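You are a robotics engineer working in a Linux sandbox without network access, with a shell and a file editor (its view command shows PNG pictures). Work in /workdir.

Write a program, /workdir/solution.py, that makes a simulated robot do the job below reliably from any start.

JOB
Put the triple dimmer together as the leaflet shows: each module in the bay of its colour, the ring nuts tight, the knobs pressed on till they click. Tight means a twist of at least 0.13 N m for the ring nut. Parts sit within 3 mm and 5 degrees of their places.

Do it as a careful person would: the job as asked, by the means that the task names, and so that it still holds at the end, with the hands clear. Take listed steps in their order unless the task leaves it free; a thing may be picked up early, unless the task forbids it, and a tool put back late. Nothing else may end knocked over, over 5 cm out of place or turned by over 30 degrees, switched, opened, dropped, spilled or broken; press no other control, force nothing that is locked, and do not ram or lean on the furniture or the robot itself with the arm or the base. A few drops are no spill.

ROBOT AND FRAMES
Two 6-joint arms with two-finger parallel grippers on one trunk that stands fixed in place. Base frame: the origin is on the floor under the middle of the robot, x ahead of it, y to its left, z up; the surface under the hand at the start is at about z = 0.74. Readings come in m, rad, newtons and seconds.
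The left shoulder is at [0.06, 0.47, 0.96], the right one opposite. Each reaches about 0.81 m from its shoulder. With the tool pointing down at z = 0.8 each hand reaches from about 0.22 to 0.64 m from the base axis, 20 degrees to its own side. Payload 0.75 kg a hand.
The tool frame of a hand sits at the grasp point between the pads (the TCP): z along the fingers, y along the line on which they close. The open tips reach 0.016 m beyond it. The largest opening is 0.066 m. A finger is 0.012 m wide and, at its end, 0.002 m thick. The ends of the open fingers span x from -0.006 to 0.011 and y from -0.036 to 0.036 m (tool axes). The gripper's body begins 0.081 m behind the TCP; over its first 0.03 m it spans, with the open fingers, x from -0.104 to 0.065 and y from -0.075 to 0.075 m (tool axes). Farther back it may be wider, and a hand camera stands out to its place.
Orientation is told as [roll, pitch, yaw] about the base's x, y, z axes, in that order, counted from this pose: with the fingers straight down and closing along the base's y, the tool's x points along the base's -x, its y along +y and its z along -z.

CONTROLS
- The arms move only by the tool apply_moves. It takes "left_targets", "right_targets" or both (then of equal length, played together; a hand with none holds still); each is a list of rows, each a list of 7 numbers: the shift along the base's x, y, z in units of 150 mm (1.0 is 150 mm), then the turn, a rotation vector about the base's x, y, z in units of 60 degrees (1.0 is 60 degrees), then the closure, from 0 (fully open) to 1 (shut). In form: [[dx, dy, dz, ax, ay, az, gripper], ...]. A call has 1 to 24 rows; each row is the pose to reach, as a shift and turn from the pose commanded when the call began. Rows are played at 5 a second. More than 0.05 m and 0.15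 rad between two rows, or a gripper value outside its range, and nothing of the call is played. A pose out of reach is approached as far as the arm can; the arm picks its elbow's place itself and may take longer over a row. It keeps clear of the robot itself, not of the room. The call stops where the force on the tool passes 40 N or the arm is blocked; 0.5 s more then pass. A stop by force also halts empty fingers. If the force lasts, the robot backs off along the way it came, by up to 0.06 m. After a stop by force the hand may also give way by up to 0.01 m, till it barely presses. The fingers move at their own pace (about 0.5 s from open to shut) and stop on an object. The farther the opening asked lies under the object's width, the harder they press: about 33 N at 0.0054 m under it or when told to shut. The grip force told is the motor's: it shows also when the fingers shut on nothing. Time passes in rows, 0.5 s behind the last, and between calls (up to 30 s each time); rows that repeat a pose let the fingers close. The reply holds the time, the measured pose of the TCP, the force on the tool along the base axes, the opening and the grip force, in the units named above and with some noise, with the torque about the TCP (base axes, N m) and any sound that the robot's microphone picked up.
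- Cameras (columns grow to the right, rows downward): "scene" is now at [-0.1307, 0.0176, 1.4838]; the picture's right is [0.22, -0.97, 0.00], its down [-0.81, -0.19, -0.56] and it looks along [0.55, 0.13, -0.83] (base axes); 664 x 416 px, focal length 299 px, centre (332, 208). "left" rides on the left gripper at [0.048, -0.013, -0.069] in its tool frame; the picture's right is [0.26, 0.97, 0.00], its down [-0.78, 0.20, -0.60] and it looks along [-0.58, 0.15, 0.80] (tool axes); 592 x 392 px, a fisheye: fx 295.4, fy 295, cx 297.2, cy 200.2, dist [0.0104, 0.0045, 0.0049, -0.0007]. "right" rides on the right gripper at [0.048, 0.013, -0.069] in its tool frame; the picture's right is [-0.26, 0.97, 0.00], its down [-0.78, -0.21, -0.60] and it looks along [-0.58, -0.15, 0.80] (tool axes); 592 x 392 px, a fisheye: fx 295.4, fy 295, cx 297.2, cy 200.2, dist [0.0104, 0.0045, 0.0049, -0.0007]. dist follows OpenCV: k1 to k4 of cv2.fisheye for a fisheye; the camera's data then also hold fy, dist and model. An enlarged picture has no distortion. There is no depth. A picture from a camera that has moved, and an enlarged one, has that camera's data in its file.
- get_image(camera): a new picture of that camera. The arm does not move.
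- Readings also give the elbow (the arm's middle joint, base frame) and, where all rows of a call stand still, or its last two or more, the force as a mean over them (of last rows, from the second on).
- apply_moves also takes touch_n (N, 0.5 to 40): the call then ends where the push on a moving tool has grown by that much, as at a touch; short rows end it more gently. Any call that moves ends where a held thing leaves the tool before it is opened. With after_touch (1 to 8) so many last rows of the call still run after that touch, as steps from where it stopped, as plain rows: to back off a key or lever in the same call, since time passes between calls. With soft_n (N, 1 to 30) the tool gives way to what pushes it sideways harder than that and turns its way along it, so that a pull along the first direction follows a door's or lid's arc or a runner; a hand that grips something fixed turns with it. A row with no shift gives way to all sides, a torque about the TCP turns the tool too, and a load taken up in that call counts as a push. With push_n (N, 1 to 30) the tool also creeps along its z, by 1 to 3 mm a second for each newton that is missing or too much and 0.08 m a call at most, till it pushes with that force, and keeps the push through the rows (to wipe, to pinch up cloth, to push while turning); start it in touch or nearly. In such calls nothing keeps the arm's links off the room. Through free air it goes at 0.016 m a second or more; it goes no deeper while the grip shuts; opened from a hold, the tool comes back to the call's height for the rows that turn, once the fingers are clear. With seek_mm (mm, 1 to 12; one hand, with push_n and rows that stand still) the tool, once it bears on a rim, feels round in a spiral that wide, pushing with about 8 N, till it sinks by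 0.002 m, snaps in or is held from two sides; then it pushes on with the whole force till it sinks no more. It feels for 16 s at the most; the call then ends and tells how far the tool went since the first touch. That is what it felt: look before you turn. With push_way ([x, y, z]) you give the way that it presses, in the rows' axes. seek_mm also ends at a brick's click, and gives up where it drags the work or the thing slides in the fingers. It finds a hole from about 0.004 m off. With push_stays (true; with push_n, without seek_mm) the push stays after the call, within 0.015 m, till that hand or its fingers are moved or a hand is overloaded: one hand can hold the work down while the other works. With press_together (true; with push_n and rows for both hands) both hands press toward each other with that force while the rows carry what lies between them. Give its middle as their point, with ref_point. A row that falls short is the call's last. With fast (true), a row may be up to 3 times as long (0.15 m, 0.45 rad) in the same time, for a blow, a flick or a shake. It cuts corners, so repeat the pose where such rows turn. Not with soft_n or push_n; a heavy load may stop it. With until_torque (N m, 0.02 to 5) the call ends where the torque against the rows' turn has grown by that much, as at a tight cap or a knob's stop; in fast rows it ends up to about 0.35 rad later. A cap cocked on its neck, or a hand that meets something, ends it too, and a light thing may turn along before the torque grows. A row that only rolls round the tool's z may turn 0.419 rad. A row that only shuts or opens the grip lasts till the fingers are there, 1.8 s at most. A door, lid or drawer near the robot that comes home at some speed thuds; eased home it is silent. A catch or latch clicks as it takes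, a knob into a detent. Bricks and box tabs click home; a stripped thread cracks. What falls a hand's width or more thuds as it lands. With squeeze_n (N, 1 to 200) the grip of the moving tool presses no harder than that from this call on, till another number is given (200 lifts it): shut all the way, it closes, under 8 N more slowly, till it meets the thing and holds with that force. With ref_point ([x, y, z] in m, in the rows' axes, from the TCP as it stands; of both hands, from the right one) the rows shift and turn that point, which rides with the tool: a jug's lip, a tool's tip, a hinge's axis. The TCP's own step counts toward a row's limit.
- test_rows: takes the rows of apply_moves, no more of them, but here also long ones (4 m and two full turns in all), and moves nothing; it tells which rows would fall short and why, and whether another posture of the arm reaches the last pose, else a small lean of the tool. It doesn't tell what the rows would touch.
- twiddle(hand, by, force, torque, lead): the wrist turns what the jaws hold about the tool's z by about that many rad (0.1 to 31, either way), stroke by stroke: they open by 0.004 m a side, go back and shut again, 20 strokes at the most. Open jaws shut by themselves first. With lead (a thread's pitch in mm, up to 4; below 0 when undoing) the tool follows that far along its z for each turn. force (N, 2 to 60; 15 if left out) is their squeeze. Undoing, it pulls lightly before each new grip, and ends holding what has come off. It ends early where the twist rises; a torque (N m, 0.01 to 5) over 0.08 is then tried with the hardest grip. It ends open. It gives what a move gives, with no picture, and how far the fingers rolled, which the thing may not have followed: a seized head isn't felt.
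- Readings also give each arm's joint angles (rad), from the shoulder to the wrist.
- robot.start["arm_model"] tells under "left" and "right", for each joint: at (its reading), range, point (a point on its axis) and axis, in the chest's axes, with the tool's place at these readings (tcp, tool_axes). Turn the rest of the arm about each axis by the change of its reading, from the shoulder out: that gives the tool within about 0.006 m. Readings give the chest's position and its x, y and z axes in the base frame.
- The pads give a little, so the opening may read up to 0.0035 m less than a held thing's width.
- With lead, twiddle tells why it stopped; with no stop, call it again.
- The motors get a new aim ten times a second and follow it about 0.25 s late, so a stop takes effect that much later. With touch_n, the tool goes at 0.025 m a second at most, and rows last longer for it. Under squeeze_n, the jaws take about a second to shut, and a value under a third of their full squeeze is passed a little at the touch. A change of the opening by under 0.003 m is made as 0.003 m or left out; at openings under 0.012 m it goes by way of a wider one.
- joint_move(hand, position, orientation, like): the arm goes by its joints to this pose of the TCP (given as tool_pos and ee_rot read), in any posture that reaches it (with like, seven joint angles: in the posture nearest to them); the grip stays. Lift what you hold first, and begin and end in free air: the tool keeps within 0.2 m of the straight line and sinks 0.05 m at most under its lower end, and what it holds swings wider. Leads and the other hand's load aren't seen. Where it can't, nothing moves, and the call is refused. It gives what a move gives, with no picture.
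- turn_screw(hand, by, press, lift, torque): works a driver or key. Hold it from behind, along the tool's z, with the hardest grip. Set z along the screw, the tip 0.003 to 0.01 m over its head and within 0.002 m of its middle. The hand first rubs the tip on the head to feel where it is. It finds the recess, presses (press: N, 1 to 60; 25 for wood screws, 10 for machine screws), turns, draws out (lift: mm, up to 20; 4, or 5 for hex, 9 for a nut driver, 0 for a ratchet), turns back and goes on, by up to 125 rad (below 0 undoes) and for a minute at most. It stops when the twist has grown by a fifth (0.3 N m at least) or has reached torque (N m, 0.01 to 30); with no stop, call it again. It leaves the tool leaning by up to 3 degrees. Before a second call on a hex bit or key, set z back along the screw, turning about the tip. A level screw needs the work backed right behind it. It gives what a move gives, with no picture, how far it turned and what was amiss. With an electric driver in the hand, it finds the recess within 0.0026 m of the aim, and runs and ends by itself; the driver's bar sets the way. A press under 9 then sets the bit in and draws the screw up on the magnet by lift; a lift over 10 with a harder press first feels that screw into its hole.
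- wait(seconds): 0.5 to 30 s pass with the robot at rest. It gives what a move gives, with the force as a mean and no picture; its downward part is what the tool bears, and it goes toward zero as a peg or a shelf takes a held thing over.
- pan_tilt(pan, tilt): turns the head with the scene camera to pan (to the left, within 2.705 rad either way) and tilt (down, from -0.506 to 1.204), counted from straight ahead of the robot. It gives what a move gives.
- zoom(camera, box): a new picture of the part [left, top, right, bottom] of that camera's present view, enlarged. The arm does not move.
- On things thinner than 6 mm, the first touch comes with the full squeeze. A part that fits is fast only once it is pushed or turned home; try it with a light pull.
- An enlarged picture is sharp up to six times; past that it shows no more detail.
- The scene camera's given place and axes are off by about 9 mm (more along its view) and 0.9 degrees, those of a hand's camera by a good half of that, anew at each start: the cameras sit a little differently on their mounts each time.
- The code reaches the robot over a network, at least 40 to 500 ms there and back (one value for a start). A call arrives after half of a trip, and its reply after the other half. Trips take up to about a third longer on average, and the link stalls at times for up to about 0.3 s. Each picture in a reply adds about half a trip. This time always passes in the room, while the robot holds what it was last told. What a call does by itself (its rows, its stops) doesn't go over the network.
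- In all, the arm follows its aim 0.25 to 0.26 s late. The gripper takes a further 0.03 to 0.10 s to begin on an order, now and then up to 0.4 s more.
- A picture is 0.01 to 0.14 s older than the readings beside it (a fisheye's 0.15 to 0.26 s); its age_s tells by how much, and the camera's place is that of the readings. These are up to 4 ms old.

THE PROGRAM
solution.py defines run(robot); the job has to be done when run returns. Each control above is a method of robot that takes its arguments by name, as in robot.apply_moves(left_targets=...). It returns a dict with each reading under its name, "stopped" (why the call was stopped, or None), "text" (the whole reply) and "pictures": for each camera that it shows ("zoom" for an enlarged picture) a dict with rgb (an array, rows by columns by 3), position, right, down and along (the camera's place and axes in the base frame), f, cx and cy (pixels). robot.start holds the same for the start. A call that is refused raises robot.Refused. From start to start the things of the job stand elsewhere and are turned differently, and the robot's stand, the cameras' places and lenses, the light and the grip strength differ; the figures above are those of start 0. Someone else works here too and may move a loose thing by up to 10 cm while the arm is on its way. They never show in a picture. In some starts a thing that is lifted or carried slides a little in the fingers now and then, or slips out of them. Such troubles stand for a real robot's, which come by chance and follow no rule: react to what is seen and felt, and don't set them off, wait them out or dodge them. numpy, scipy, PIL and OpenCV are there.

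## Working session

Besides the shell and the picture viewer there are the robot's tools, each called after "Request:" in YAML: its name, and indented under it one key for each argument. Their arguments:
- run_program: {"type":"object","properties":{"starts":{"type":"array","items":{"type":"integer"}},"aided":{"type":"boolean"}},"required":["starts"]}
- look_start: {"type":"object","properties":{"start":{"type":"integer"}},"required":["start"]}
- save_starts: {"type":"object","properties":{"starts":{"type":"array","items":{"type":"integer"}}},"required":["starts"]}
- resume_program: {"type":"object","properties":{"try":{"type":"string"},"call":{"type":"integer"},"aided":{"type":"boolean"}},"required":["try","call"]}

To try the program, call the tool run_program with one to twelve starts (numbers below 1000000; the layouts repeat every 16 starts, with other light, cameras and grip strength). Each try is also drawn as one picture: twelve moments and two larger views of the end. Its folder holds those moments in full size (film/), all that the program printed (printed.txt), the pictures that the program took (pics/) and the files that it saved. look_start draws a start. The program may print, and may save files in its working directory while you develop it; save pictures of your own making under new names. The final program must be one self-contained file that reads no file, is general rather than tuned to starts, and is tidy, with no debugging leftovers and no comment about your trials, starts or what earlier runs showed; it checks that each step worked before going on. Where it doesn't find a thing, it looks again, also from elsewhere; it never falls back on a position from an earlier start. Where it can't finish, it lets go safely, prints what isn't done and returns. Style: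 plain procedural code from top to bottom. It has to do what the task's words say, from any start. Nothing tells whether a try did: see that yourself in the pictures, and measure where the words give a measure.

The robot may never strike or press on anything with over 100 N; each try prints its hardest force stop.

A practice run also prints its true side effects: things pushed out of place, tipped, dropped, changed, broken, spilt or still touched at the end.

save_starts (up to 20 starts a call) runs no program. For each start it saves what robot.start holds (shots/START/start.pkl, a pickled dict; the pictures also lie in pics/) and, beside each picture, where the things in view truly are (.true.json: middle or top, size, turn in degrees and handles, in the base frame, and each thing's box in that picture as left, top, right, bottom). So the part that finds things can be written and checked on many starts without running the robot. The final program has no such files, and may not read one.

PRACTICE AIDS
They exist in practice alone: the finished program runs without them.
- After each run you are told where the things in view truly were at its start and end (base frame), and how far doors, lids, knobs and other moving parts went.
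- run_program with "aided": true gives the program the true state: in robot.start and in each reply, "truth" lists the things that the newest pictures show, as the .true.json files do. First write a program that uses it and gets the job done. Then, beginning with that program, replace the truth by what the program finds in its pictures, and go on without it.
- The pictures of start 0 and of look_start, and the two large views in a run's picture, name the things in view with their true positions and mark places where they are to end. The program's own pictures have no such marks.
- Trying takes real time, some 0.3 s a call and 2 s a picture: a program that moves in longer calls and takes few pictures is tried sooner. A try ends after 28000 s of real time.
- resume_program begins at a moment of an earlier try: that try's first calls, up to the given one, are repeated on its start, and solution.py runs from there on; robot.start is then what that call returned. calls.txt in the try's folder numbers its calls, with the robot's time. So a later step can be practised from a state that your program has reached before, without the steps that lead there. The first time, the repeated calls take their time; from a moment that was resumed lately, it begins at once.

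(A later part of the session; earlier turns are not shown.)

```bash
cd /workdir && awk '$1>=735 && $1<=775' runs/033_start1012/log.txt | cut -c1-200; echo; awk '($1>=440 && $1<=470) || ($1>=622 && $1<=650) || ($1>=680 && $1<=712)' runs/033_start1000/log.txt | grep -v "lead\|TRUTH\|parts #" | cut -c1-160; grep -l "left the tool" runs/0*/log.txt
```

```text
  737     down 0 [ 1.3 -1.4 -0.1] 
  740   grip 18.2 28.3
  746 STOP apply_moves stopped in row 12 (left hand): the held thing left the tool; the commanded pose is now the measured one
  746   stroke 3.03 tips 4.1 2.3 axis [3.4 1.8] [-11.2   1.3] tq 0.03 Fz 0.1 w 0.0 stopped in row 12 (left hand): the held thing left the tool;
  748   stroke 0.19 tips 2.3 0.4 axis [-11.2   1.3] [-12.    1.7] tq -0.06 Fz 3.5 w 0.0 
  760     down 0 [-1.2 -0.6 -0.1] 
  762   grip 18.9 28.3
  764   stroke 0.42 tips 3.8 4.0 axis [2.  0.1] [ 1.4 -0.1] tq 0.02 Fz 0.2 w 18.4 stopped in row 5 (left hand): the torque grew by the amount 
  769    #68 again nut q 0.65 [-1.6  0.   0.6] [-0.1 -0.1 -0. ]
  769   sits nut [0.1 1.6 0.6] 0.1 -0.0
  769 FAST nut
  769 TRUTH blue [-1, 50, 31] 90.0/0; red [0, 0, 30] -90.0/0; green [0, -50, 30] -90.0/0; insulating shield [0, 0, 31] 91.0/0; face plate [0, 0, 34] -89.0/0; nut [-1, 50, 40] -94.0/0; dimmer housing [
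  769 CK calls 375 cpu 45

  441 inspect #61 face plate right 2 shown 0.91 q 0.90 merit 212 rival -99 at [  65.7 -224.9   11. ] moved [-1.4  1.4  2.8] tilt 0.5
  441   sits face plate [  65.7 -224.9  -22.5] 0.0 -0.0
  441 PLAN face plate right final w58 lean 30>30 cost 2.1 to [0, 0, 32] tilt 0
  448    #63 again face plate q 0.83 [0.2 0.2 0.3] [-0.6 -0.1  0.1]
  450     down 22 [ 0.8 -0.3  1.4] 
  451     down 8 [ 1.8 -0.4  2.2] 
  452     down -0.0 [ 2.1 -0.4  1.7] 
  454     down 16.0 [ 0.1 -0.4 -1.9] 
  455     down -0.0 [-0.3 -0.5  0.4] 
  458   grip 57.7 30.8
  459    #64 again face plate q 0.81 [ 1.3 -0.4  1.1] [ 0.1 -0.4 -0.1]
  463 STOP apply_moves stopped in row 14 (right hand): the held thing left the tool; the commanded pose is now the measured one
  463   go_to missed right [-51.   30.3 -37.1] [ 0.2 -0.9 -0.2] ['stopped in row 14 (right hand): the held thing left the tool; the commanded pose is now the me
  465   LOST face plate 0.0
  469 SETBACK
  622 inspect #91 face plate right 2 shown 0.59 q 0.83 merit 121 rival -99 at [-84.4 -92.3   4. ] moved [-4.7  0.9  7.1] tilt 3.9
  622   sits face plate [-84.3 -92.2 -29.5] 3.9 51.4
  622 PLAN face plate right final w58 lean 33>30 cost 4.0 to [0, 0, 32] tilt 0
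  636    #93 again face plate q 0.85 [-0.2 -0.2 -0.5] [-1.  -0.6  0. ]
  639     down 22 [ 0.5 -1.   0.5] 
  640     down 8 [1.  0.1 0. ] 
  641     down -1.0 [1.  0.5 0.6] 
  644   grip 57.7 30.2
  646 STOP apply_moves stopped in row 4 (right hand): the held thing left the tool; the commanded pose is now the measured one
  647   LOST face plate 0.0
  650 SETBACK
  682 inspect #100 face plate right 2 shown 0.92 q 0.80 merit 176 rival -99 at [-85.3 -92.4   3.7] moved [-4.8  0.7  7. ] tilt 3.9
  682   sits face plate [-85.2 -92.4 -29.8] 3.9 51.5
  682 PLAN face plate right final w58 lean 33>30 cost 4.0 to [0, 0, 32] tilt 0
  697    #102 again face plate q 0.86 [-0.5 -0.  -0.1] [-0.5 -0.1 -0.1]
  699     down 22 [0.3 0.5 0.4] 
  701     down 8 [0.6 0.5 0.7] 
  702     down -1.0 [-0.1 -1.  -0.2] 
  704   grip 57.7 31.0
  706    #103 again face plate q 0.80 [ 0.7 -0.5  0.2] [-0.5  0.9 -0.1]
  708 STOP apply_moves stopped in row 4 (right hand): the held thing left the tool; the commanded pose is now the measured one
  708   go_to missed right [-70.7 -92.8 -47. ] [-62.5   5.7 107.8] ['stopped in row 4 (right hand): the held thing left the tool; the commanded pose is now the 
  710   LOST face plate 0.0
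  712 SETBACK
runs/026_start39/log.txt
runs/029_start53/log.txt
runs/030_start70/log.txt
runs/030_start72/log.txt
runs/033_start1000/log.txt
runs/033_start1012/log.txt
runs/033_start1015/log.txt
runs/033_start71/log.txt
```

```bash
cd /workdir; ls; ls dev; cat dev/build.sh; wc -l dev/p*.py
```

```text
__pycache__
dev
pics
runs
shots
solution.py
start0
tmp
__pycache__
build.sh
dbg.py
e1.py
e10.py
e2.py
e3.py
e4.py
e5.py
e6.py
e7.py
e8.py
e9.py
e_fault.py
kin.py
lib.py
lib.sh
p0_head.py
p1_arm.py
p2_shapes.py
p3_see.py
p4_room.py
p5_setup.py
p6_find.py
p7_plan.py
p8_work.py
rb.py
vis0.py
x_common.py
#!/bin/bash
# build.sh            debug build; build.sh final -> final build; build.sh dev/eN.py -> debug build + experiment
cd /workdir
if [ "$1" = final ]; then cat dev/p[0-9]_*.py | grep -v '#DBG$' | sed 's/ #FIN$//' > solution.py
else cat dev/p[0-9]_*.py dev/dbg.py $1 | grep -v '#FIN$' > solution.py; fi
python3 -m py_compile solution.py && wc -l solution.py; python3 -m pyflakes solution.py 2>/dev/null | head
   80 dev/p0_head.py
  243 dev/p1_arm.py
  109 dev/p2_shapes.py
  250 dev/p3_see.py
  135 dev/p4_room.py
   98 dev/p5_setup.py
  290 dev/p6_find.py
  185 dev/p7_plan.py
  408 dev/p8_work.py
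 1798 total
```

```bash
cd /workdir; cat dev/p8_work.py
```

```text
# ---------------------------------------------------------------- moving the parts

HOVER = 45 * MM
SEAT_HEIGHTS = {**dict.fromkeys(COLOURS, 3), "shield": 29, "face plate": 32, "nut": 42, "knob": 37}
SQUEEZES = {**dict.fromkeys(COLOURS, 20), "shield": 20, "face plate": 33, "nut": 33, "knob": 33}
THREAD_LENGTH, THREAD_TURNS = 6.2 * MM, 6.2

# The heights (mm) over its seat by which a part comes down: through free air, then past the edges it may meet.
MODULE["descent"] = (36, 30), (20, 11, 4, -1)
PLATE["descent"] = (37, 31), (22, 14, 8, 2)
NUT["descent"] = (26, 19), (10, 3, -1)
KNOB["descent"] = (31, 23), (15, 8)


def grip(hand, width, squeeze):
    """Shuts the jaws; tells whether they met something of this width."""
    set_jaws(hand, 0, squeeze_n=squeeze)
    command("wait", seconds=0.5)
    log("  grip", mm(opening(hand)), state["reading"][hand + "_gripper_force"]) #DBG
    return abs(opening(hand) + 1.5 * MM - width) < 2.5 * MM


def let_go(hand, width):
    set_jaws(hand, gape(width))
    arms[hand]["held"] = None
    rise(hand, HOVER)


def release(hand):
    """Lets the held part go where it is."""
    part = arms[hand]["held"]
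    part.update(pose=tool_now(hand) @ part["in_hand"], seen_from=np.eye(3))
    let_go(hand, part["width"])


def still_held(hand):
    """Looks how the held part now sits in the jaws; tells whether it is there to be seen."""
    part = arms[hand]["held"]
    if opening(hand) < part["width"] - 6 * MM:
        log("  LOST", part["name"], mm(opening(hand))) #DBG
        let_go(hand, part["width"])
        return False
    for slide, swing in ((2 * MM, 0.08), (5 * MM, 0.25)):
        tool = tool_now(hand)
        spread = [slide, 0.7 * MM, slide, 0.03, swing, 0.03 if part["width"] > 15 * MM else 0.08]
        pose = look_again(hand, part, tool @ part["in_hand"], tool @ shift(z=12 * MM), spread)
        if pose is not None:
            part["in_hand"] = inv(tool_now(hand)) @ pose
            return True
    return False


def pick(hand, part, hold):
    """Takes a part in a hold and lifts it; tells whether the hand has it."""
    set_jaws(hand, gape(hold["width"]))
    if not go_to(hand, shift(z=HOVER) @ part["pose"] @ hold["tool"]):
        return False
    spread = [2.5 * MM, 2.5 * MM, 0.5 * MM, 0.01, 0.01, 0.04]
    pose = look_again(hand, part, part["pose"], shift(*middle_of(part)), spread)
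    if pose is None:
        return False
    miss = settle_on(hand, pose @ hold["tool"], (22, 8, -hold["flaw"]))
    if norm(miss) > 4 * MM or not grip(hand, hold["width"], SQUEEZES[part["name"]]):
        state["failures"].append(pose @ hold["tool"])
        let_go(hand, hold["width"])
        return False
    in_hand = inv(tool_now(hand)) @ pose
    in_hand[1, 3] = inv(hold["tool"])[1, 3]
    part.update(pose=pose, in_hand=in_hand, width=hold["width"])
    arms[hand]["held"] = part
    rise(hand, 30 * MM)
    return still_held(hand)


def bring_over(hand, place):
    """Carries the held part to above a place; tells whether it came along."""
    part = arms[hand]["held"]
    arrived = go_to(hand, shift(z=HOVER) @ place @ inv(part["in_hand"]))
    return still_held(hand) and arrived


def put_down(hand, place):
    """Sets the held part down at a place on the bench; tells whether it went as planned."""
    part = arms[hand]["held"]
    brought = bring_over(hand, place)
    if arms[hand]["held"]:
        come_down(hand, place @ inv(part["in_hand"]), (22, 8, -0.5))
        release(hand)
    return brought


def drag(part, goals):
    """Draws a plate or a nut into the open, with the shut fingertips in its hole; tells whether there was a way to."""
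    flat = (part["kind"] is PLATE or part["kind"] is NUT) and part["pose"][2, 2] > 0.4
    hand, track = plan_drag(part, goals) if flat else (None, None)
    if hand is None:
        return False
    log("DRAG", part["name"], hand, rel(track[0][:3, 3]), rel(track[-1][:3, 3]), "lean", dg(angle_between(track[0][:3, 2], -Z))) #DBG
    set_jaws(hand, 0, squeeze_n=SQUEEZES[part["name"]])
    if go_to(hand, shift(z=HOVER) @ track[0]):
        come_down(hand, track[0], (22, 8, 3, -4))
        if not arms[hand]["unsure"]:
            follow(hand, joints_for(hand, shift(z=-4 * MM) @ track), stride=0.008)
        log("  dragged", rel(tool_now(hand)[:3, 3]), state["reading"][hand + "_contact_force"]) #DBG
        rise(hand, HOVER)
    return True


def feel_round(hand, goal):
    """Rubs a part that stands on an edge round and round over its place, with a light push."""
    here = tool_now(hand)
    angles = np.linspace(0, 4 * np.pi, 21)
    offsets = 3 * MM * np.sin(angles / 4)[:, None] * carry(spin(Z, angles), X)
    poses = frame(origin=offsets + (goal - here)[:3, 3] * (1, 1, 0) - 3 * MM * Z) @ here
    follow(hand, joints_for(hand, poses))


def insert(hand, goal, kind):
    """Lowers the held part into its seat; tells whether it went all the way."""
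    approach, entry = kind["descent"]
    come_down(hand, goal, approach)
    for _ in range(3):
        height = (tool_now(hand) - goal)[2, 3] / MM
        miss = come_down(hand, goal, [it for it in entry[:-1] if it < height - 2] + [entry[-1]])
        if miss[2] < 4 * MM:
            return True
        if arms[hand]["unsure"]:
            break
        log("  held up", mm(miss)) #DBG
        feel_round(hand, goal)
    return False


def install(hand, seat):
    """Takes the held part to a seat in the housing and lowers it in; gives the place where it is in, if it is."""
    part = arms[hand]["held"]
    for _ in range(3):
        if not bring_over(hand, state["housing"] @ seat):
            break
        housing = state["housing"]
        if part["kind"] is not PLATE:
            picture = take_close_up(hand, carry(housing, (0, seat[1, 3] / 2, 0.03)), 0.085)
            load = bodies_of(dict(part, pose=picture["tool"] @ part["in_hand"]))
            housing = measure_housing(dict(picture, screens=picture["screens"] + screens(load, -MM)), 0.004)
        if insert(hand, housing @ seat @ inv(part["in_hand"]), part["kind"]):
            return housing @ seat
        rise(hand, HOVER)
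    return None


def sits_at(part, place):
    offset = inv(place) @ part["pose"]
    square = part["kind"]["round"] or abs(offset[1, 0]) < 4.5 * DEG
    log("  sits", part["name"], mm(offset[:3, 3]), dg(angle_between(offset[:3, 2], Z)), dg(offset[1, 0])) #DBG
    return norm(offset[:3, 3]) < 3 * MM and angle_between(offset[:3, 2], Z) < 4.5 * DEG and square


def seen_at(hand, part, place):
    """Looks whether a part that the hand has just left sits at a place."""
    part["pose"] = place
    pose = look_again(hand, part, place, shift(*middle_of(part)), [1.2 * MM, 1.2 * MM, 3 * MM, 0.02, 0.02, 0.04])
    if pose is not None:
        part["pose"] = pose
    return pose is not None and sits_at(part, place)


# ---------------------------------------------------------------- tightening the nuts and pressing the knobs

def swivel(hand, seat, angle, **options):
    """Turns the tool clockwise about a seat's axis, bearing down a little; gives the angle that it made."""
    start = tool_now(hand)
    angles = np.linspace(0, angle, int(angle / 0.135) + 2)[1:]
    poses = shift(z=-2.5 * MM) @ seat @ spin(Z, -angles) @ inv(seat) @ start
    reply = follow(hand, joints_for(hand, poses), swing=0.143, **options) #DBG
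    follow(hand, joints_for(hand, poses), swing=0.143, **options) #FIN
    log_stroke(hand, seat, start, reply) #DBG
    return -turn_vector(tool_now(hand)[:3, :3] @ start[:3, :3].T)[2]


def tighten(nut, seat):
    """Runs a nut down its bush stroke by stroke, till a fresh grip can't turn it on; tells whether it got so far."""
    place, width = state["housing"] @ seat, NUT_WIDTH * MM
    hand, arc = plan_strokes(nut, place, HANDS, holds_for([0], range(0, 36, 5), NUT_WIDTH, -2.3, 16, 5))
    if hand is None:
        return False
    set_jaws(hand, gape(width))
    if not go_to(hand, shift(z=HOVER) @ arc[0]):
        return False
    reach, snug, tight = (len(arc) - 1) * STROKE_STEP, False, False
    log("  strokes", hand, dg(reach), "lean", dg(angle_between(arc[0][:3, 2], -Z))) #DBG
    settle_on(hand, arc[0], (22, 8, 0))
    for _ in range(int((THREAD_TURNS + 2) * 2 * np.pi / reach) + 4):
        if not grip(hand, width, SQUEEZES["nut"]):
            break
        limit = min(0.15, 0.02 + 0.0045 * state["reading"][hand + "_gripper_force"])
        made = swivel(hand, place, reach, until_torque=limit)
        clear_of_plate = (tool_now(hand) - arc[0])[2, 3] > -3.5 * MM
        tight = snug and arms[hand]["unsure"] and made < 0.45 and clear_of_plate
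        if tight:
            break
        snug = arms[hand]["unsure"]
        if snug:
            swivel(hand, place, 0.2)
        set_jaws(hand, gape(width))
        rise(hand, 20 * MM if snug else 7 * MM)
        back = shift(z=8 * MM) @ arc[max(0, int(made / STROKE_STEP))::-1]
        follow(hand, joints_for(hand, back[::-1][::3][::-1]), swing=0.143)
        settle_on(hand, arc[0], [0])
    let_go(hand, width)
    bottom = place @ shift(z=-THREAD_LENGTH)
    return tight and (seen_at(hand, nut, bottom) or inspect(nut) and sits_at(nut, bottom))


def press(hand, forces):
    """Pushes straight down harder and harder till a knob clicks; tells whether it did."""
    for force in forces:
        if not clicked():
            reply = send(hand, [pushing(hand, joints_now(hand), -force * Z)] * 4) #DBG
            send(hand, [pushing(hand, joints_now(hand), -force * Z)] * 4) #FIN
            log("  press", force, reply[hand + "_contact_force"], mm(tool_now(hand)[2, 3] - BOARD_TOP), state["sounds"]) #DBG
    send(hand, np.linspace(arms[hand]["aim"], pushing(hand, joints_now(hand), 0 * Z), 6)[1:])
    log("  eased", state["reading"][hand + "_contact_force"]) #DBG
    return clicked()


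def clicked():
    return any("snap" in sound or "click" in sound for sound in state["sounds"])


def press_on_top(knob):
    """Presses a knob home with the tips of the shut fingers; tells whether it clicked."""
    holds = holds_for(ALL_ROUND, range(0, 36, 5), 0, 27, 16, 5)
    costs = np.array([hold_costs(hand, knob, knob["pose"], holds) for hand in HANDS])
    if costs.min() == np.inf:
        return False
    side, best = np.unravel_index(costs.argmin(), costs.shape)
    hand, tool = HANDS[side], knob["pose"] @ holds[best]["tool"]
    set_jaws(hand, 0, squeeze_n=SQUEEZES["knob"])
    if go_to(hand, shift(z=HOVER) @ tool):
        come_down(hand, tool, (20, 8, 0, -6))
        press(hand, (6, 10, 14, 18, 22))
        rise(hand, HOVER)
    return clicked()


# ---------------------------------------------------------------- the job

def free_seats(name):
    """The seats that still wait for a part of this name, in the housing's frame."""
    places = [state["bays"][name]] if name in COLOURS else [0] if KINDS[name] is PLATE else BAYS
    taken = [round(part["seat"][1, 3] / MM) for part in state["parts"] if part["name"] == name and "seat" in part]
    return [shift(0, y * MM, SEAT_HEIGHTS[name] * MM) for y in places if y not in taken]


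def seat_under(part):
    """The free seat in which a part already sits, a nut anywhere along its thread; else None."""
    for seat in free_seats(part["name"]):
        place = state["housing"] @ seat
        sunk = np.clip((place - part["pose"])[2, 3], 0, THREAD_LENGTH) if part["kind"] is NUT else 0
        if sits_at(part, place @ shift(z=-sunk)):
            return seat
    return None


def make_fast(part, seat):
    """Tightens or presses home a part that sits in its seat, and ticks it off if that worked."""
    if part["kind"] is NUT:
        fast, seat = tighten(part, seat), seat @ shift(z=-THREAD_LENGTH)
    else:
        fast = part["kind"] is not KNOB or clicked() or press_on_top(part)
    log("FAST" if fast else "NOT FAST", part["name"]) #DBG
    if fast:
        part.update(seat=seat, pose=state["housing"] @ seat)
        state["sounds"].clear()


def put_in(hand, seat):
    """Puts the held part into its seat; tells whether it got there."""
    part, reach = arms[hand]["held"], 0
    if part["kind"] is NUT:
        hold = np.array([(inv(part["in_hand"]), 0, 0, part["width"], 0)], HOLD)
        arc = plan_strokes(part, state["housing"] @ seat, [hand], hold)[1]
        if arc is not None:
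            seat, reach = inv(state["housing"]) @ arc[0] @ part["in_hand"], (len(arc) - 1) * STROKE_STEP
    place = install(hand, seat)
    if place is None:
        return False
    if reach:
        swivel(hand, tool_now(hand) @ part["in_hand"], reach, until_torque=0.15)
    if part["kind"] is KNOB:
        press(hand, (4, 8, 12, 15))
    release(hand)
    if seen_at(hand, part, place):
        make_fast(part, seat)
    return True


def advance(part, aside=False):
    """Moves a part on by one step toward being fast in its seat, or only aside; tells whether things are as they
    were thought."""
    if not inspect(part):
        return False
    seat = seat_under(part)
    if seat is not None:
        make_fast(part, seat)
        return True
    ways = spin(Z, ALL_ROUND if part["kind"]["round"] else np.array([0, np.pi]))
    goals = np.concatenate([state["housing"] @ seat @ ways for seat in free_seats(part["name"])])
    move = plan(part, goals, aside)
    log_move(part, move) #DBG
    balked = sum(norm(failed[:3, 3] - middle_of(part)) < 0.025 for failed in state["failures"]) > 1
    if (balked or move is None and not aside) and drag(part, goals):
        return False
    if move is None:
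        part["waits"] += 1
        if part["waits"] > 3:
            state["ghosts"].append(middle_of(part))
        return part["waits"] <= 3
    hand, seat = move["hand"], inv(state["housing"]) @ move["place"]
    done = pick(hand, part, move["hold"])
    done = done and (put_in(hand, seat) if move["final"] else put_down(hand, move["place"]))
    if arms[hand]["held"]:
        state["failures"].append(part["pose"] @ move["hold"]["tool"])
        put_down(hand, part["pose"])
    return done


def precedence(part):
    """Parts on the housing come first, then the nearest; those that wait for a way come last."""
    return part["waits"], norm(carry(inv(state["housing"]), middle_of(part)) * (1, 0.3, 0))


def fit_all(names):
    """Brings all parts of these names to their seats; tells whether each is there and fast."""
    for _ in range(24):
        wanted = [name for name in names if free_seats(name)]
        if not wanted:
            return True
        loose = [part for part in state["parts"] if part["name"] in wanted and "seat" not in part]
        if loose:
            part = min(loose, key=precedence)
            if not advance(part):
                log("SETBACK") #DBG
                survey([part["name"]])
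        else:
            survey(wanted)
            if all(missing(name) == len(free_seats(name)) for name in wanted):
                search(wanted[0])
        log_step() #DBG
    return False


def make_room():
    """While the housing is empty, sets aside the nuts and knobs that could not be got at later."""
    for name in filter(missing, ("nut", "knob")):
        search(name)
    for _ in range(5):
        hemmed = [part for part in state["parts"] if part["kind"]["round"] and not part["waits"] and hemmed_in(part)]
        if not hemmed:
            break
        if not advance(hemmed[0], aside=True):
            survey()


def prepare():
    """Finds the housing and the parts, and calibrates the arms; tells whether that worked."""
    for hand in HANDS:
        park(hand)
    housing, overview, close = find_housing()
    if housing is None:
        return False
    state["housing"], state["white", "scene"] = housing, white_of(close, housing)
    state["bays"] = bay_colours(close)
    log("bays", state["bays"]) #DBG
    spot_clutter(overview)
    survey()
    return all(calibrate(hand) or calibrate(hand) for hand in HANDS)


def give_up():
    """Sets down what a hand still carries, and lets go of anything else."""
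    for hand in HANDS:
        if arms[hand]["held"]:
            put_down(hand, arms[hand]["held"]["pose"])
        else:
            let_go(hand, opening(hand))


def run(robot):
    state.update(robot=robot, start=robot.start, reading=robot.start, scene_fix=np.eye(4),
                 parts=[], clutter=[], failures=[], ghosts=[], sounds=[])
    for hand in HANDS:
        set_up_arm(hand, robot.start)
    steps = [("modules", COLOURS), ("shield", ["shield"]), ("face plate", ["face plate"]),
             ("ring nuts", ["nut"]), ("knobs", ["knob"])]
    try:
        if prepare():
            log_step() #DBG
            make_room()
            while steps and fit_all(steps[0][1]):
                steps.pop(0)
    except robot.Refused as refusal:
        print("A move was refused:", refusal)
        give_up()
    for hand in HANDS:
        park(hand)
    print("Not done: " + ", ".join(step[0] for step in steps) if steps else "The dimmer is put together.")
    log_end() #DBG
```

```bash
cd /workdir; cat dev/p6_*.py
```

```text
# ---------------------------------------------------------------- finding the parts

def support_under(point):
    over_board = np.all(np.abs(carry(inv(state["housing"]), point)[..., :2] / MM - BOARD_MIDDLE) < BOARD_HALF, -1)
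    return np.where(over_board, BOARD_TOP, TABLE_TOP)


def on_bench(points):
    return np.all(np.abs(carry(inv(state["housing"]), points)[..., :2] - (0.04, 0.05)) < (0.265, 0.5), -1)


def blobs(picture, name, covers, grain=3):
    """Pixels of each patch of a colour that lies on the bench and behind none of the covering screens."""
    mask = colour_mask(picture, name)
    ground = onto_level(picture, np.c_[columns, rows], TABLE_TOP)
    shown = on_bench(ground)
    shown[shown] = in_view(picture, ground[shown], covers)
    mask[rows, columns] = shown
    mask = cv2.morphologyEx(mask.astype(np.uint8), cv2.MORPH_OPEN, np.ones((grain, grain)))
    count, labels = cv2.connectedComponents(cv2.dilate(mask, np.ones((7, 7))))
    return [np.c_[columns, rows][labels[rows, columns] == label] for label in range(1, count)]


def spots(picture, name, covers):
    """Where on the bench the picture shows patches of this part's colour and size, the largest first."""
    found = []
    for pixels in sorted(blobs(picture, name, covers), key=len, reverse=True):
        middle = cv2.boundingRect(pixels) @ np.array([[1, 0], [0, 1], [0.5, 0], [0, 0.5]]) - 0.5
        height = 6 * MM if name == "nut" else 13 * MM
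        point = onto_level(picture, middle, support_under(onto_level(picture, middle, BOARD_TOP + height)) + height)
        area = len(pixels) * (carry(inv(picture["pose"]), point)[2] / picture["f"] / MM) ** 2
        if KINDS[name]["area"][0] < area < KINDS[name]["area"][1]:
            found.append(point)
    return found


def middle_of(part):
    return carry(part["pose"], part["kind"]["middle"] * MM * Z)


def in_room(picture, but=None):
    """The picture, with what stands about in the room as screens."""
    return dict(picture, screens=picture["screens"] + screens(obstacles(but), 2.5 * MM))


def fit_part(pictures, kind, point, turns, shifts, spread, keep):
    """The likeliest poses of a part whose middle lies about a point, the best first."""
    poses = [shift(*point) @ way @ shift(z=-kind["middle"] * MM) for way in turns]
    reach = 0.002 * pictures[0]["f"] / norm(point - pictures[0]["pose"][:3, 3])
    reaches = np.maximum(reach * np.array([1, 0.75, 0.5, 0.35, 0.25, 0, 0]), 2)
    fits = [refine(pictures, kind, pose, [spread] * 3 + [0.15] * 3, reaches)
            for pose in sweep(pictures, kind, poses, shifts, kind["cell"] * MM, keep)]
    return sorted(fits, key=lambda fit: -fit["merit"])


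def fit_plate(pictures, guesses, shifts):
    """The best fit of a plate about some poses: turned much as they are, else tilted; and not a hole's pitch off."""
    fits = []
    for turns in (spin(Z, span(6 * DEG, 1.5 * DEG)), PLATE["turns"]):
        for guess in guesses:
            ways = frame(guess[:3, :3]) @ turns
            facing = ways[:, :3, 2] @ unit(pictures[0]["pose"][:3, 3] - guess[:3, 3])
            fit = fit_part(pictures, PLATE, guess[:3, 3], ways[facing >= min(0.45, facing.max())], shifts, 0.004, 4)[0]
            fits += [refine(pictures, PLATE, fit["pose"] @ shift(y=y * MM), [0.004] * 3 + [0.1] * 3) for y in BAYS]
        best = max(fits, key=lambda it: it["merit"])
        if best["quality"] > 0.78:
            break
    return best


def add_part(name, pose, picture):
    state["parts"].append({"name": name, "kind": KINDS[name], "pose": pose, "seen_from": picture["pose"][:3, :3],
                           "waits": 0})


def missing(name):
    """How many parts of this name are not yet found."""
    return (3 if name in ("knob", "nut") else 1) - sum(part["name"] == name for part in state["parts"])


def credit(fit, kind):
    """A fit's quality, lessened where closer looks have already found nothing."""
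    middle = carry(fit["pose"], kind["middle"] * MM * Z)
    return fit["quality"] - 0.1 * sum(norm(middle - ghost) < 15 * MM for ghost in state["ghosts"])


def spot_parts(pictures):
    """Adds the modules, knobs and nuts that these pictures show to the known parts."""
    for name in filter(missing, (*COLOURS, "knob", "nut")):
        kind, covers, leads, found = KINDS[name], screens(obstacles()[1:], -2 * MM), [], []
        for picture in pictures:
            for point in spots(picture, name, covers)[:8]:
                pixel = project(picture, point)
                leads.append((min(*pixel, *(picture["rgb"].shape[1::-1] - pixel)), point, picture))
        for inset, point, picture in sorted(leads, key=lambda item: -item[0]):
            if inset > 10 and all(norm(point - other[1]) > 18 * MM for other in found):
                shifts = view_shifts(picture, 0.007, 0.0012)
                fit = fit_part([in_room(picture)], kind, point, kind["turns"], shifts, 0.002, 6)[0]
                if credit(fit, kind) > (0.58 if picture["camera"] == "scene" else 0.45):
                    found.append((credit(fit, kind), point, fit["pose"], picture))
                    log("    lead", name, rel(point), "q %.2f shown %.2f" % (fit["quality"], fit["shown"])) #DBG
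        for _, _, pose, picture in sorted(found, key=lambda item: -item[0])[:missing(name)]:
            add_part(name, pose, picture)


def spot_plate(name, overview, covers):
    """Adds the shield or the face plate to the known parts, if it shows clear of the covering bodies."""
    origin = state["housing"] @ shift(0.04, 0.05, 0.008)
    places = carry(origin, level_shifts(0.26, 0.5, 0.004))
    places = places[in_view(overview, places, screens(covers, -10 * MM))]
    places = places[colour_share(overview, name, places[:, None] + level_shifts(0.012, 0.012, 0.012)) > 0.6]
    for _ in range(4):
        if not len(places):
            break
        poses = origin @ spin(Z, span(90 * DEG, 3 * DEG))
        guess = sweep([overview], PLATE, poses, places - origin[:3, 3], 0.004, 1)[0]
        places = places[norm(places - guess[:3, 3], axis=1) > 0.03]
        close = in_room(take_close_up(overview["camera"], guess[:3, 3], 0.11))
        ray = unit(guess[:3, 3] - close["pose"][:3, 3])
        nearer = frame(origin=np.outer((0, -0.03, -0.06), ray)) @ guess
        fit = fit_plate([close], nearer, view_shifts(close, 0.02, 0.002))
        face = carry(fit["pose"], grid((-14, 14), span(70, 10), [3]) * MM)
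        share = colour_share(close, name, face[in_view(close, face)]) if in_view(close, face).any() else 0
        note(name + " %.2f" % share, close, PLATE, fit) #DBG
        if credit(fit, PLATE) > 0.6 and share > 0.45:
            add_part(name, fit["pose"], close)
            break


def spot_on_housing(name, picture):
    """Adds a module, knob or nut that has fallen onto the housing or into it to the known parts."""
    kind, point = KINDS[name], carry(state["housing"], (0, 0, 0.03 if name in COLOURS else 0.043))
    places = carry(state["housing"], level_shifts(0.027, 0.081, 0.0015)) + (point - state["housing"][:3, 3])
    for part in state["parts"]:
        if part["kind"] is kind:
            taken = onto_level(picture, project(picture, middle_of(part)), point[2])
            places = places[norm(places - taken, axis=1) > kind["radius"] * MM / 2]
    turns = [way for way in kind["turns"] if kind is not NUT or way[2, 2] > 0.8]
    if kind is MODULE:
        places = places[colour_share(picture, name, places[:, None] + level_shifts(0.008, 0.008, 0.008)) > 0.25]
        turns = [tip @ spin(Z, yaw * DEG) for tip in axis_turns(range(0, 106, 15), 15) for yaw in range(0, 180, 15)]
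    if len(places):
        fits = fit_part([picture], kind, point, turns, places - point, 0.002, 10)
        fit = max(fits, key=lambda it: credit(it, kind))
        note(name + " on housing", picture, kind, fit) #DBG
        if credit(fit, kind) > (0.5 if kind is MODULE else 0.6):
            add_part(name, fit["pose"], picture)


def spot_clutter(overview):
    """Marks the leaflet and any heap of cloth as things to keep clear of."""
    housing = state["housing"]
    poses = [housing @ shift(0.26, 0, -BOARD_THICKNESS) @ spin(Z, yaw) for yaw in span(24 * DEG, 3 * DEG)]
    guesses = sweep([overview], LEAFLET, poses, level_shifts(0.11, 0.3, 0.006), 0.006, 3)
    fit = best_fit([overview], LEAFLET, guesses, [0.02, 0.02, 1e-4, 1e-4, 0.03, 0.1])
    note("leaflet", overview, LEAFLET, fit) #DBG
    if fit["quality"] > 0.5:
        state["clutter"].append(body(fit["pose"] @ LEAFLET_LEAN, (150, 212, 5), (148.5, 0, 0)))
    for pixels in blobs(overview, "cloth", screens(obstacles(), -0.01), grain=13):
        ground = carry(inv(housing), onto_level(overview, pixels, TABLE_TOP + 0.02))[:, :2] / MM
        low, high = ground.min(0), ground.max(0)
        state["clutter"].append(body(housing, (*(high - low) / 2, 40), (*(high + low) / 2, 28)))
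        log("heap", low, high) #DBG


def assembly():
    """The housing as it looks with the plates that are on it."""
    top = 29 + sum(3 for part in state["parts"] if part["kind"] is PLATE and "seat" in part)
    if top == 29:
        return HOUSING
    return shape([HOUSING["edges"], outline(rectangle(29, 84, top))], [block(29, 84, 0, top)])


def measure_housing(picture, search):
    """Where the housing is in this picture; where it has plainly moved, all that is fitted in it moves along."""
    housing, model = state["housing"], assembly()
    fitted = [part for part in state["parts"] if "seat" in part]
    covers = [it for part in fitted if part["kind"] is not PLATE for it in bodies_of(part)]
    view = dict(picture, screens=picture["screens"] + screens(covers, -MM))
    poses = [housing @ spin(Z, yaw) for yaw in span(4 * search, 0.02)]
    guesses = sweep([view], model, poses, level_shifts(search, search, 0.001), 0.001, 2)
    fit = best_fit([view], model, [housing, *guesses], [0.002, 0.002, 0.0004, 0.002, 0.002, 0.02])
    note("housing", view, model, fit, housing) #DBG
    if fit["quality"] < 0.5:
        return housing
    moved = norm(carry(fit["pose"], np.outer(BAYS * MM, Y)) - carry(housing, np.outer(BAYS * MM, Y)), axis=1).max()
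    if moved > (2 if picture["camera"] == "scene" else 3.5) * MM:
        state["housing"] = shift(*fit["pose"][:2, 3], BOARD_TOP) @ spin(Z, heading(fit["pose"][:3, 0]))
        for part in fitted:
            part["pose"] = state["housing"] @ part["seat"]
    return fit["pose"]


def survey(strays=()):
    """Finds all loose parts anew with the head's camera; the strays may also lie on the housing."""
    for hand in HANDS:
        park(hand)
    state["parts"] = [part for part in state["parts"] if "seat" in part]
    overview, close = scene_overview(), take_close_up("scene", state["housing"][:3, 3], 0.11)
    measure_housing(close, 0.03)
    for name in filter(missing, ("shield", "face plate")):
        spot_plate(name, overview, state["clutter"] if name in strays else obstacles()[1:])
    middles = carry(state["housing"], grid((-0.1, 0.11), (-0.19, 0.21), [0]))
    tiles = [take_close_up("scene", middle, 0.15) for middle in middles]
    spot_parts(tiles)
    for name in filter(missing, strays):
        if KINDS[name] is not PLATE:
            spot_on_housing(name, close)
    log_parts(tiles) #DBG


def search(name):
    """Looks over the bench with the hands' cameras, into what the head's camera doesn't see."""
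    wanted = missing(name)
    for place in sorted(grid((-0.15, 0.03, 0.17), span(0.36, 0.18), [0]), key=lambda it: norm(it - 0.08 * X)):
        point = carry(state["housing"], place)
        hand = "left" if place[1] >= 0 else "right"
        tools, sights, costs = viewpoints(hand, point + 0.04 * Z, (0.15, 0.19))
        if len(tools) and go_to(hand, tools[(costs + 4 * sights[:, 2]).argmin()]):
            picture = take_close_up(hand, point, 0.15)
            if KINDS[name] is PLATE:
                spot_plate(name, picture, state["clutter"])
            spot_parts([picture])
            log_parts([picture]) #DBG
        if missing(name) < wanted:
            break


def straighten(kind, pose):
    """A pose set level where it nearly is, and of a round part turned so that its y axis lies level."""
    middle, axis = carry(pose, kind["middle"] * MM * Z), pose[:3, 2]
    if axis[2] < 0 and (kind is NUT or kind is PLATE):
        pose, axis = pose @ spin(X, np.pi), -axis
    rotation = spin(Z, heading(axis)) @ spin(Y, angle_between(axis, Z)) if kind["round"] else frame(pose[:3, :3])
    if angle_between(axis, Z) < (11 if kind["round"] else 3) * DEG:
        rotation = spin(Z, 0.0 if kind["round"] else heading(pose[:3, 0]))
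        resting = support_under(middle) + kind["middle"] * MM
        middle[2] = resting if abs(middle[2] - resting) < 2.5 * MM else middle[2]
    return shift(*middle) @ rotation @ shift(z=-kind["middle"] * MM)


def inspect(part):
    """Looks at a part from two or three sides with a hand's camera, to learn just how it lies."""
    kind, point = part["kind"], middle_of(part)
    distances, depth = ((0.2, 0.25), 0.045) if kind is PLATE else ((0.14, 0.18, 0.23), 0.024)
    views = {hand: viewpoints(hand, point, distances, part) for hand in HANDS}
    hand = max(HANDS, key=lambda it: len(views[it][0]))
    tools, sights, costs = views[hand]
    step = 1.4 * kind["cell"] * MM
    shifts = grid(span(0.004, step), span(0.004, step), span(depth, step)) @ part["seen_from"].T
    turns = [frame(part["pose"][:3, :3]), *spin(Z, heading(part["pose"][:3, 0])) @ kind["turns"]]
    pictures, fits = [], []
    for _ in range(min(len(tools), 4)):
        best = costs.argmin()
        costs = costs + 3 * np.exp(-(angle_between(sights, sights[best]) / 0.5) ** 2)
        if go_to(hand, tools[best]):
            pictures.append(in_room(take_close_up(hand, point, kind["radius"] * MM), part))
        if len(pictures) > 1:
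            if kind is PLATE:
                fits = [fit_plate(pictures, [part["pose"]], shifts)]
            else:
                fits = fit_part(pictures, kind, point, turns, shifts, 0.004, 10)
            apart = [angle_between(fit["pose"][:3, 2], fits[0]["pose"][:3, 2]) for fit in fits]
            rivals = [fit["merit"] for fit, angle in zip(fits, apart) if 0.3 < angle < (2.8 if kind is NUT else 4)]
            log_fits(part, pictures, fits, rivals) #DBG
            if len(pictures) > 2 or fits[0]["merit"] > max(rivals, default=-np.inf) + 12 or fits[0]["quality"] < 0.25:
                break
    if not fits or fits[0]["quality"] < (0.35 if kind is NUT else 0.4):
        state["ghosts"].append(point)
        return False
    part["pose"] = straighten(kind, fits[0]["pose"])
    return True


def look_again(hand, part, pose, pivot, spread):
    """The part's pose as the hand's camera now sees it, within a spread about a pivot from a pose; else None."""
    kind = part["kind"]
    picture = take_close_up(hand, carry(pose, kind["middle"] * MM * Z), (kind["radius"] - 4) * MM)
    view = in_room(picture, part)
    ways = [np.eye(4)] + [spin(axis, way * angle) for axis, angle in zip(np.eye(3), spread[3:]) if angle > 0.05
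                          for way in (-2, -1, 1, 2)]
    poses = [pivot @ way @ inv(pivot) @ pose for way in ways]
    guesses = sweep([view], kind, poses, view_shifts(view, 2 * spread[0], 0.0005), 0.0005, 3)
    fit = best_fit([view], kind, [pose, *guesses], spread, prior=pose, pivot=pivot, reaches=(8, 6, 4, 3, 2, 2))
    note("again " + part["name"], view, kind, fit, pose) #DBG
    return fit["pose"] if fit["quality"] > 0.35 else None
```

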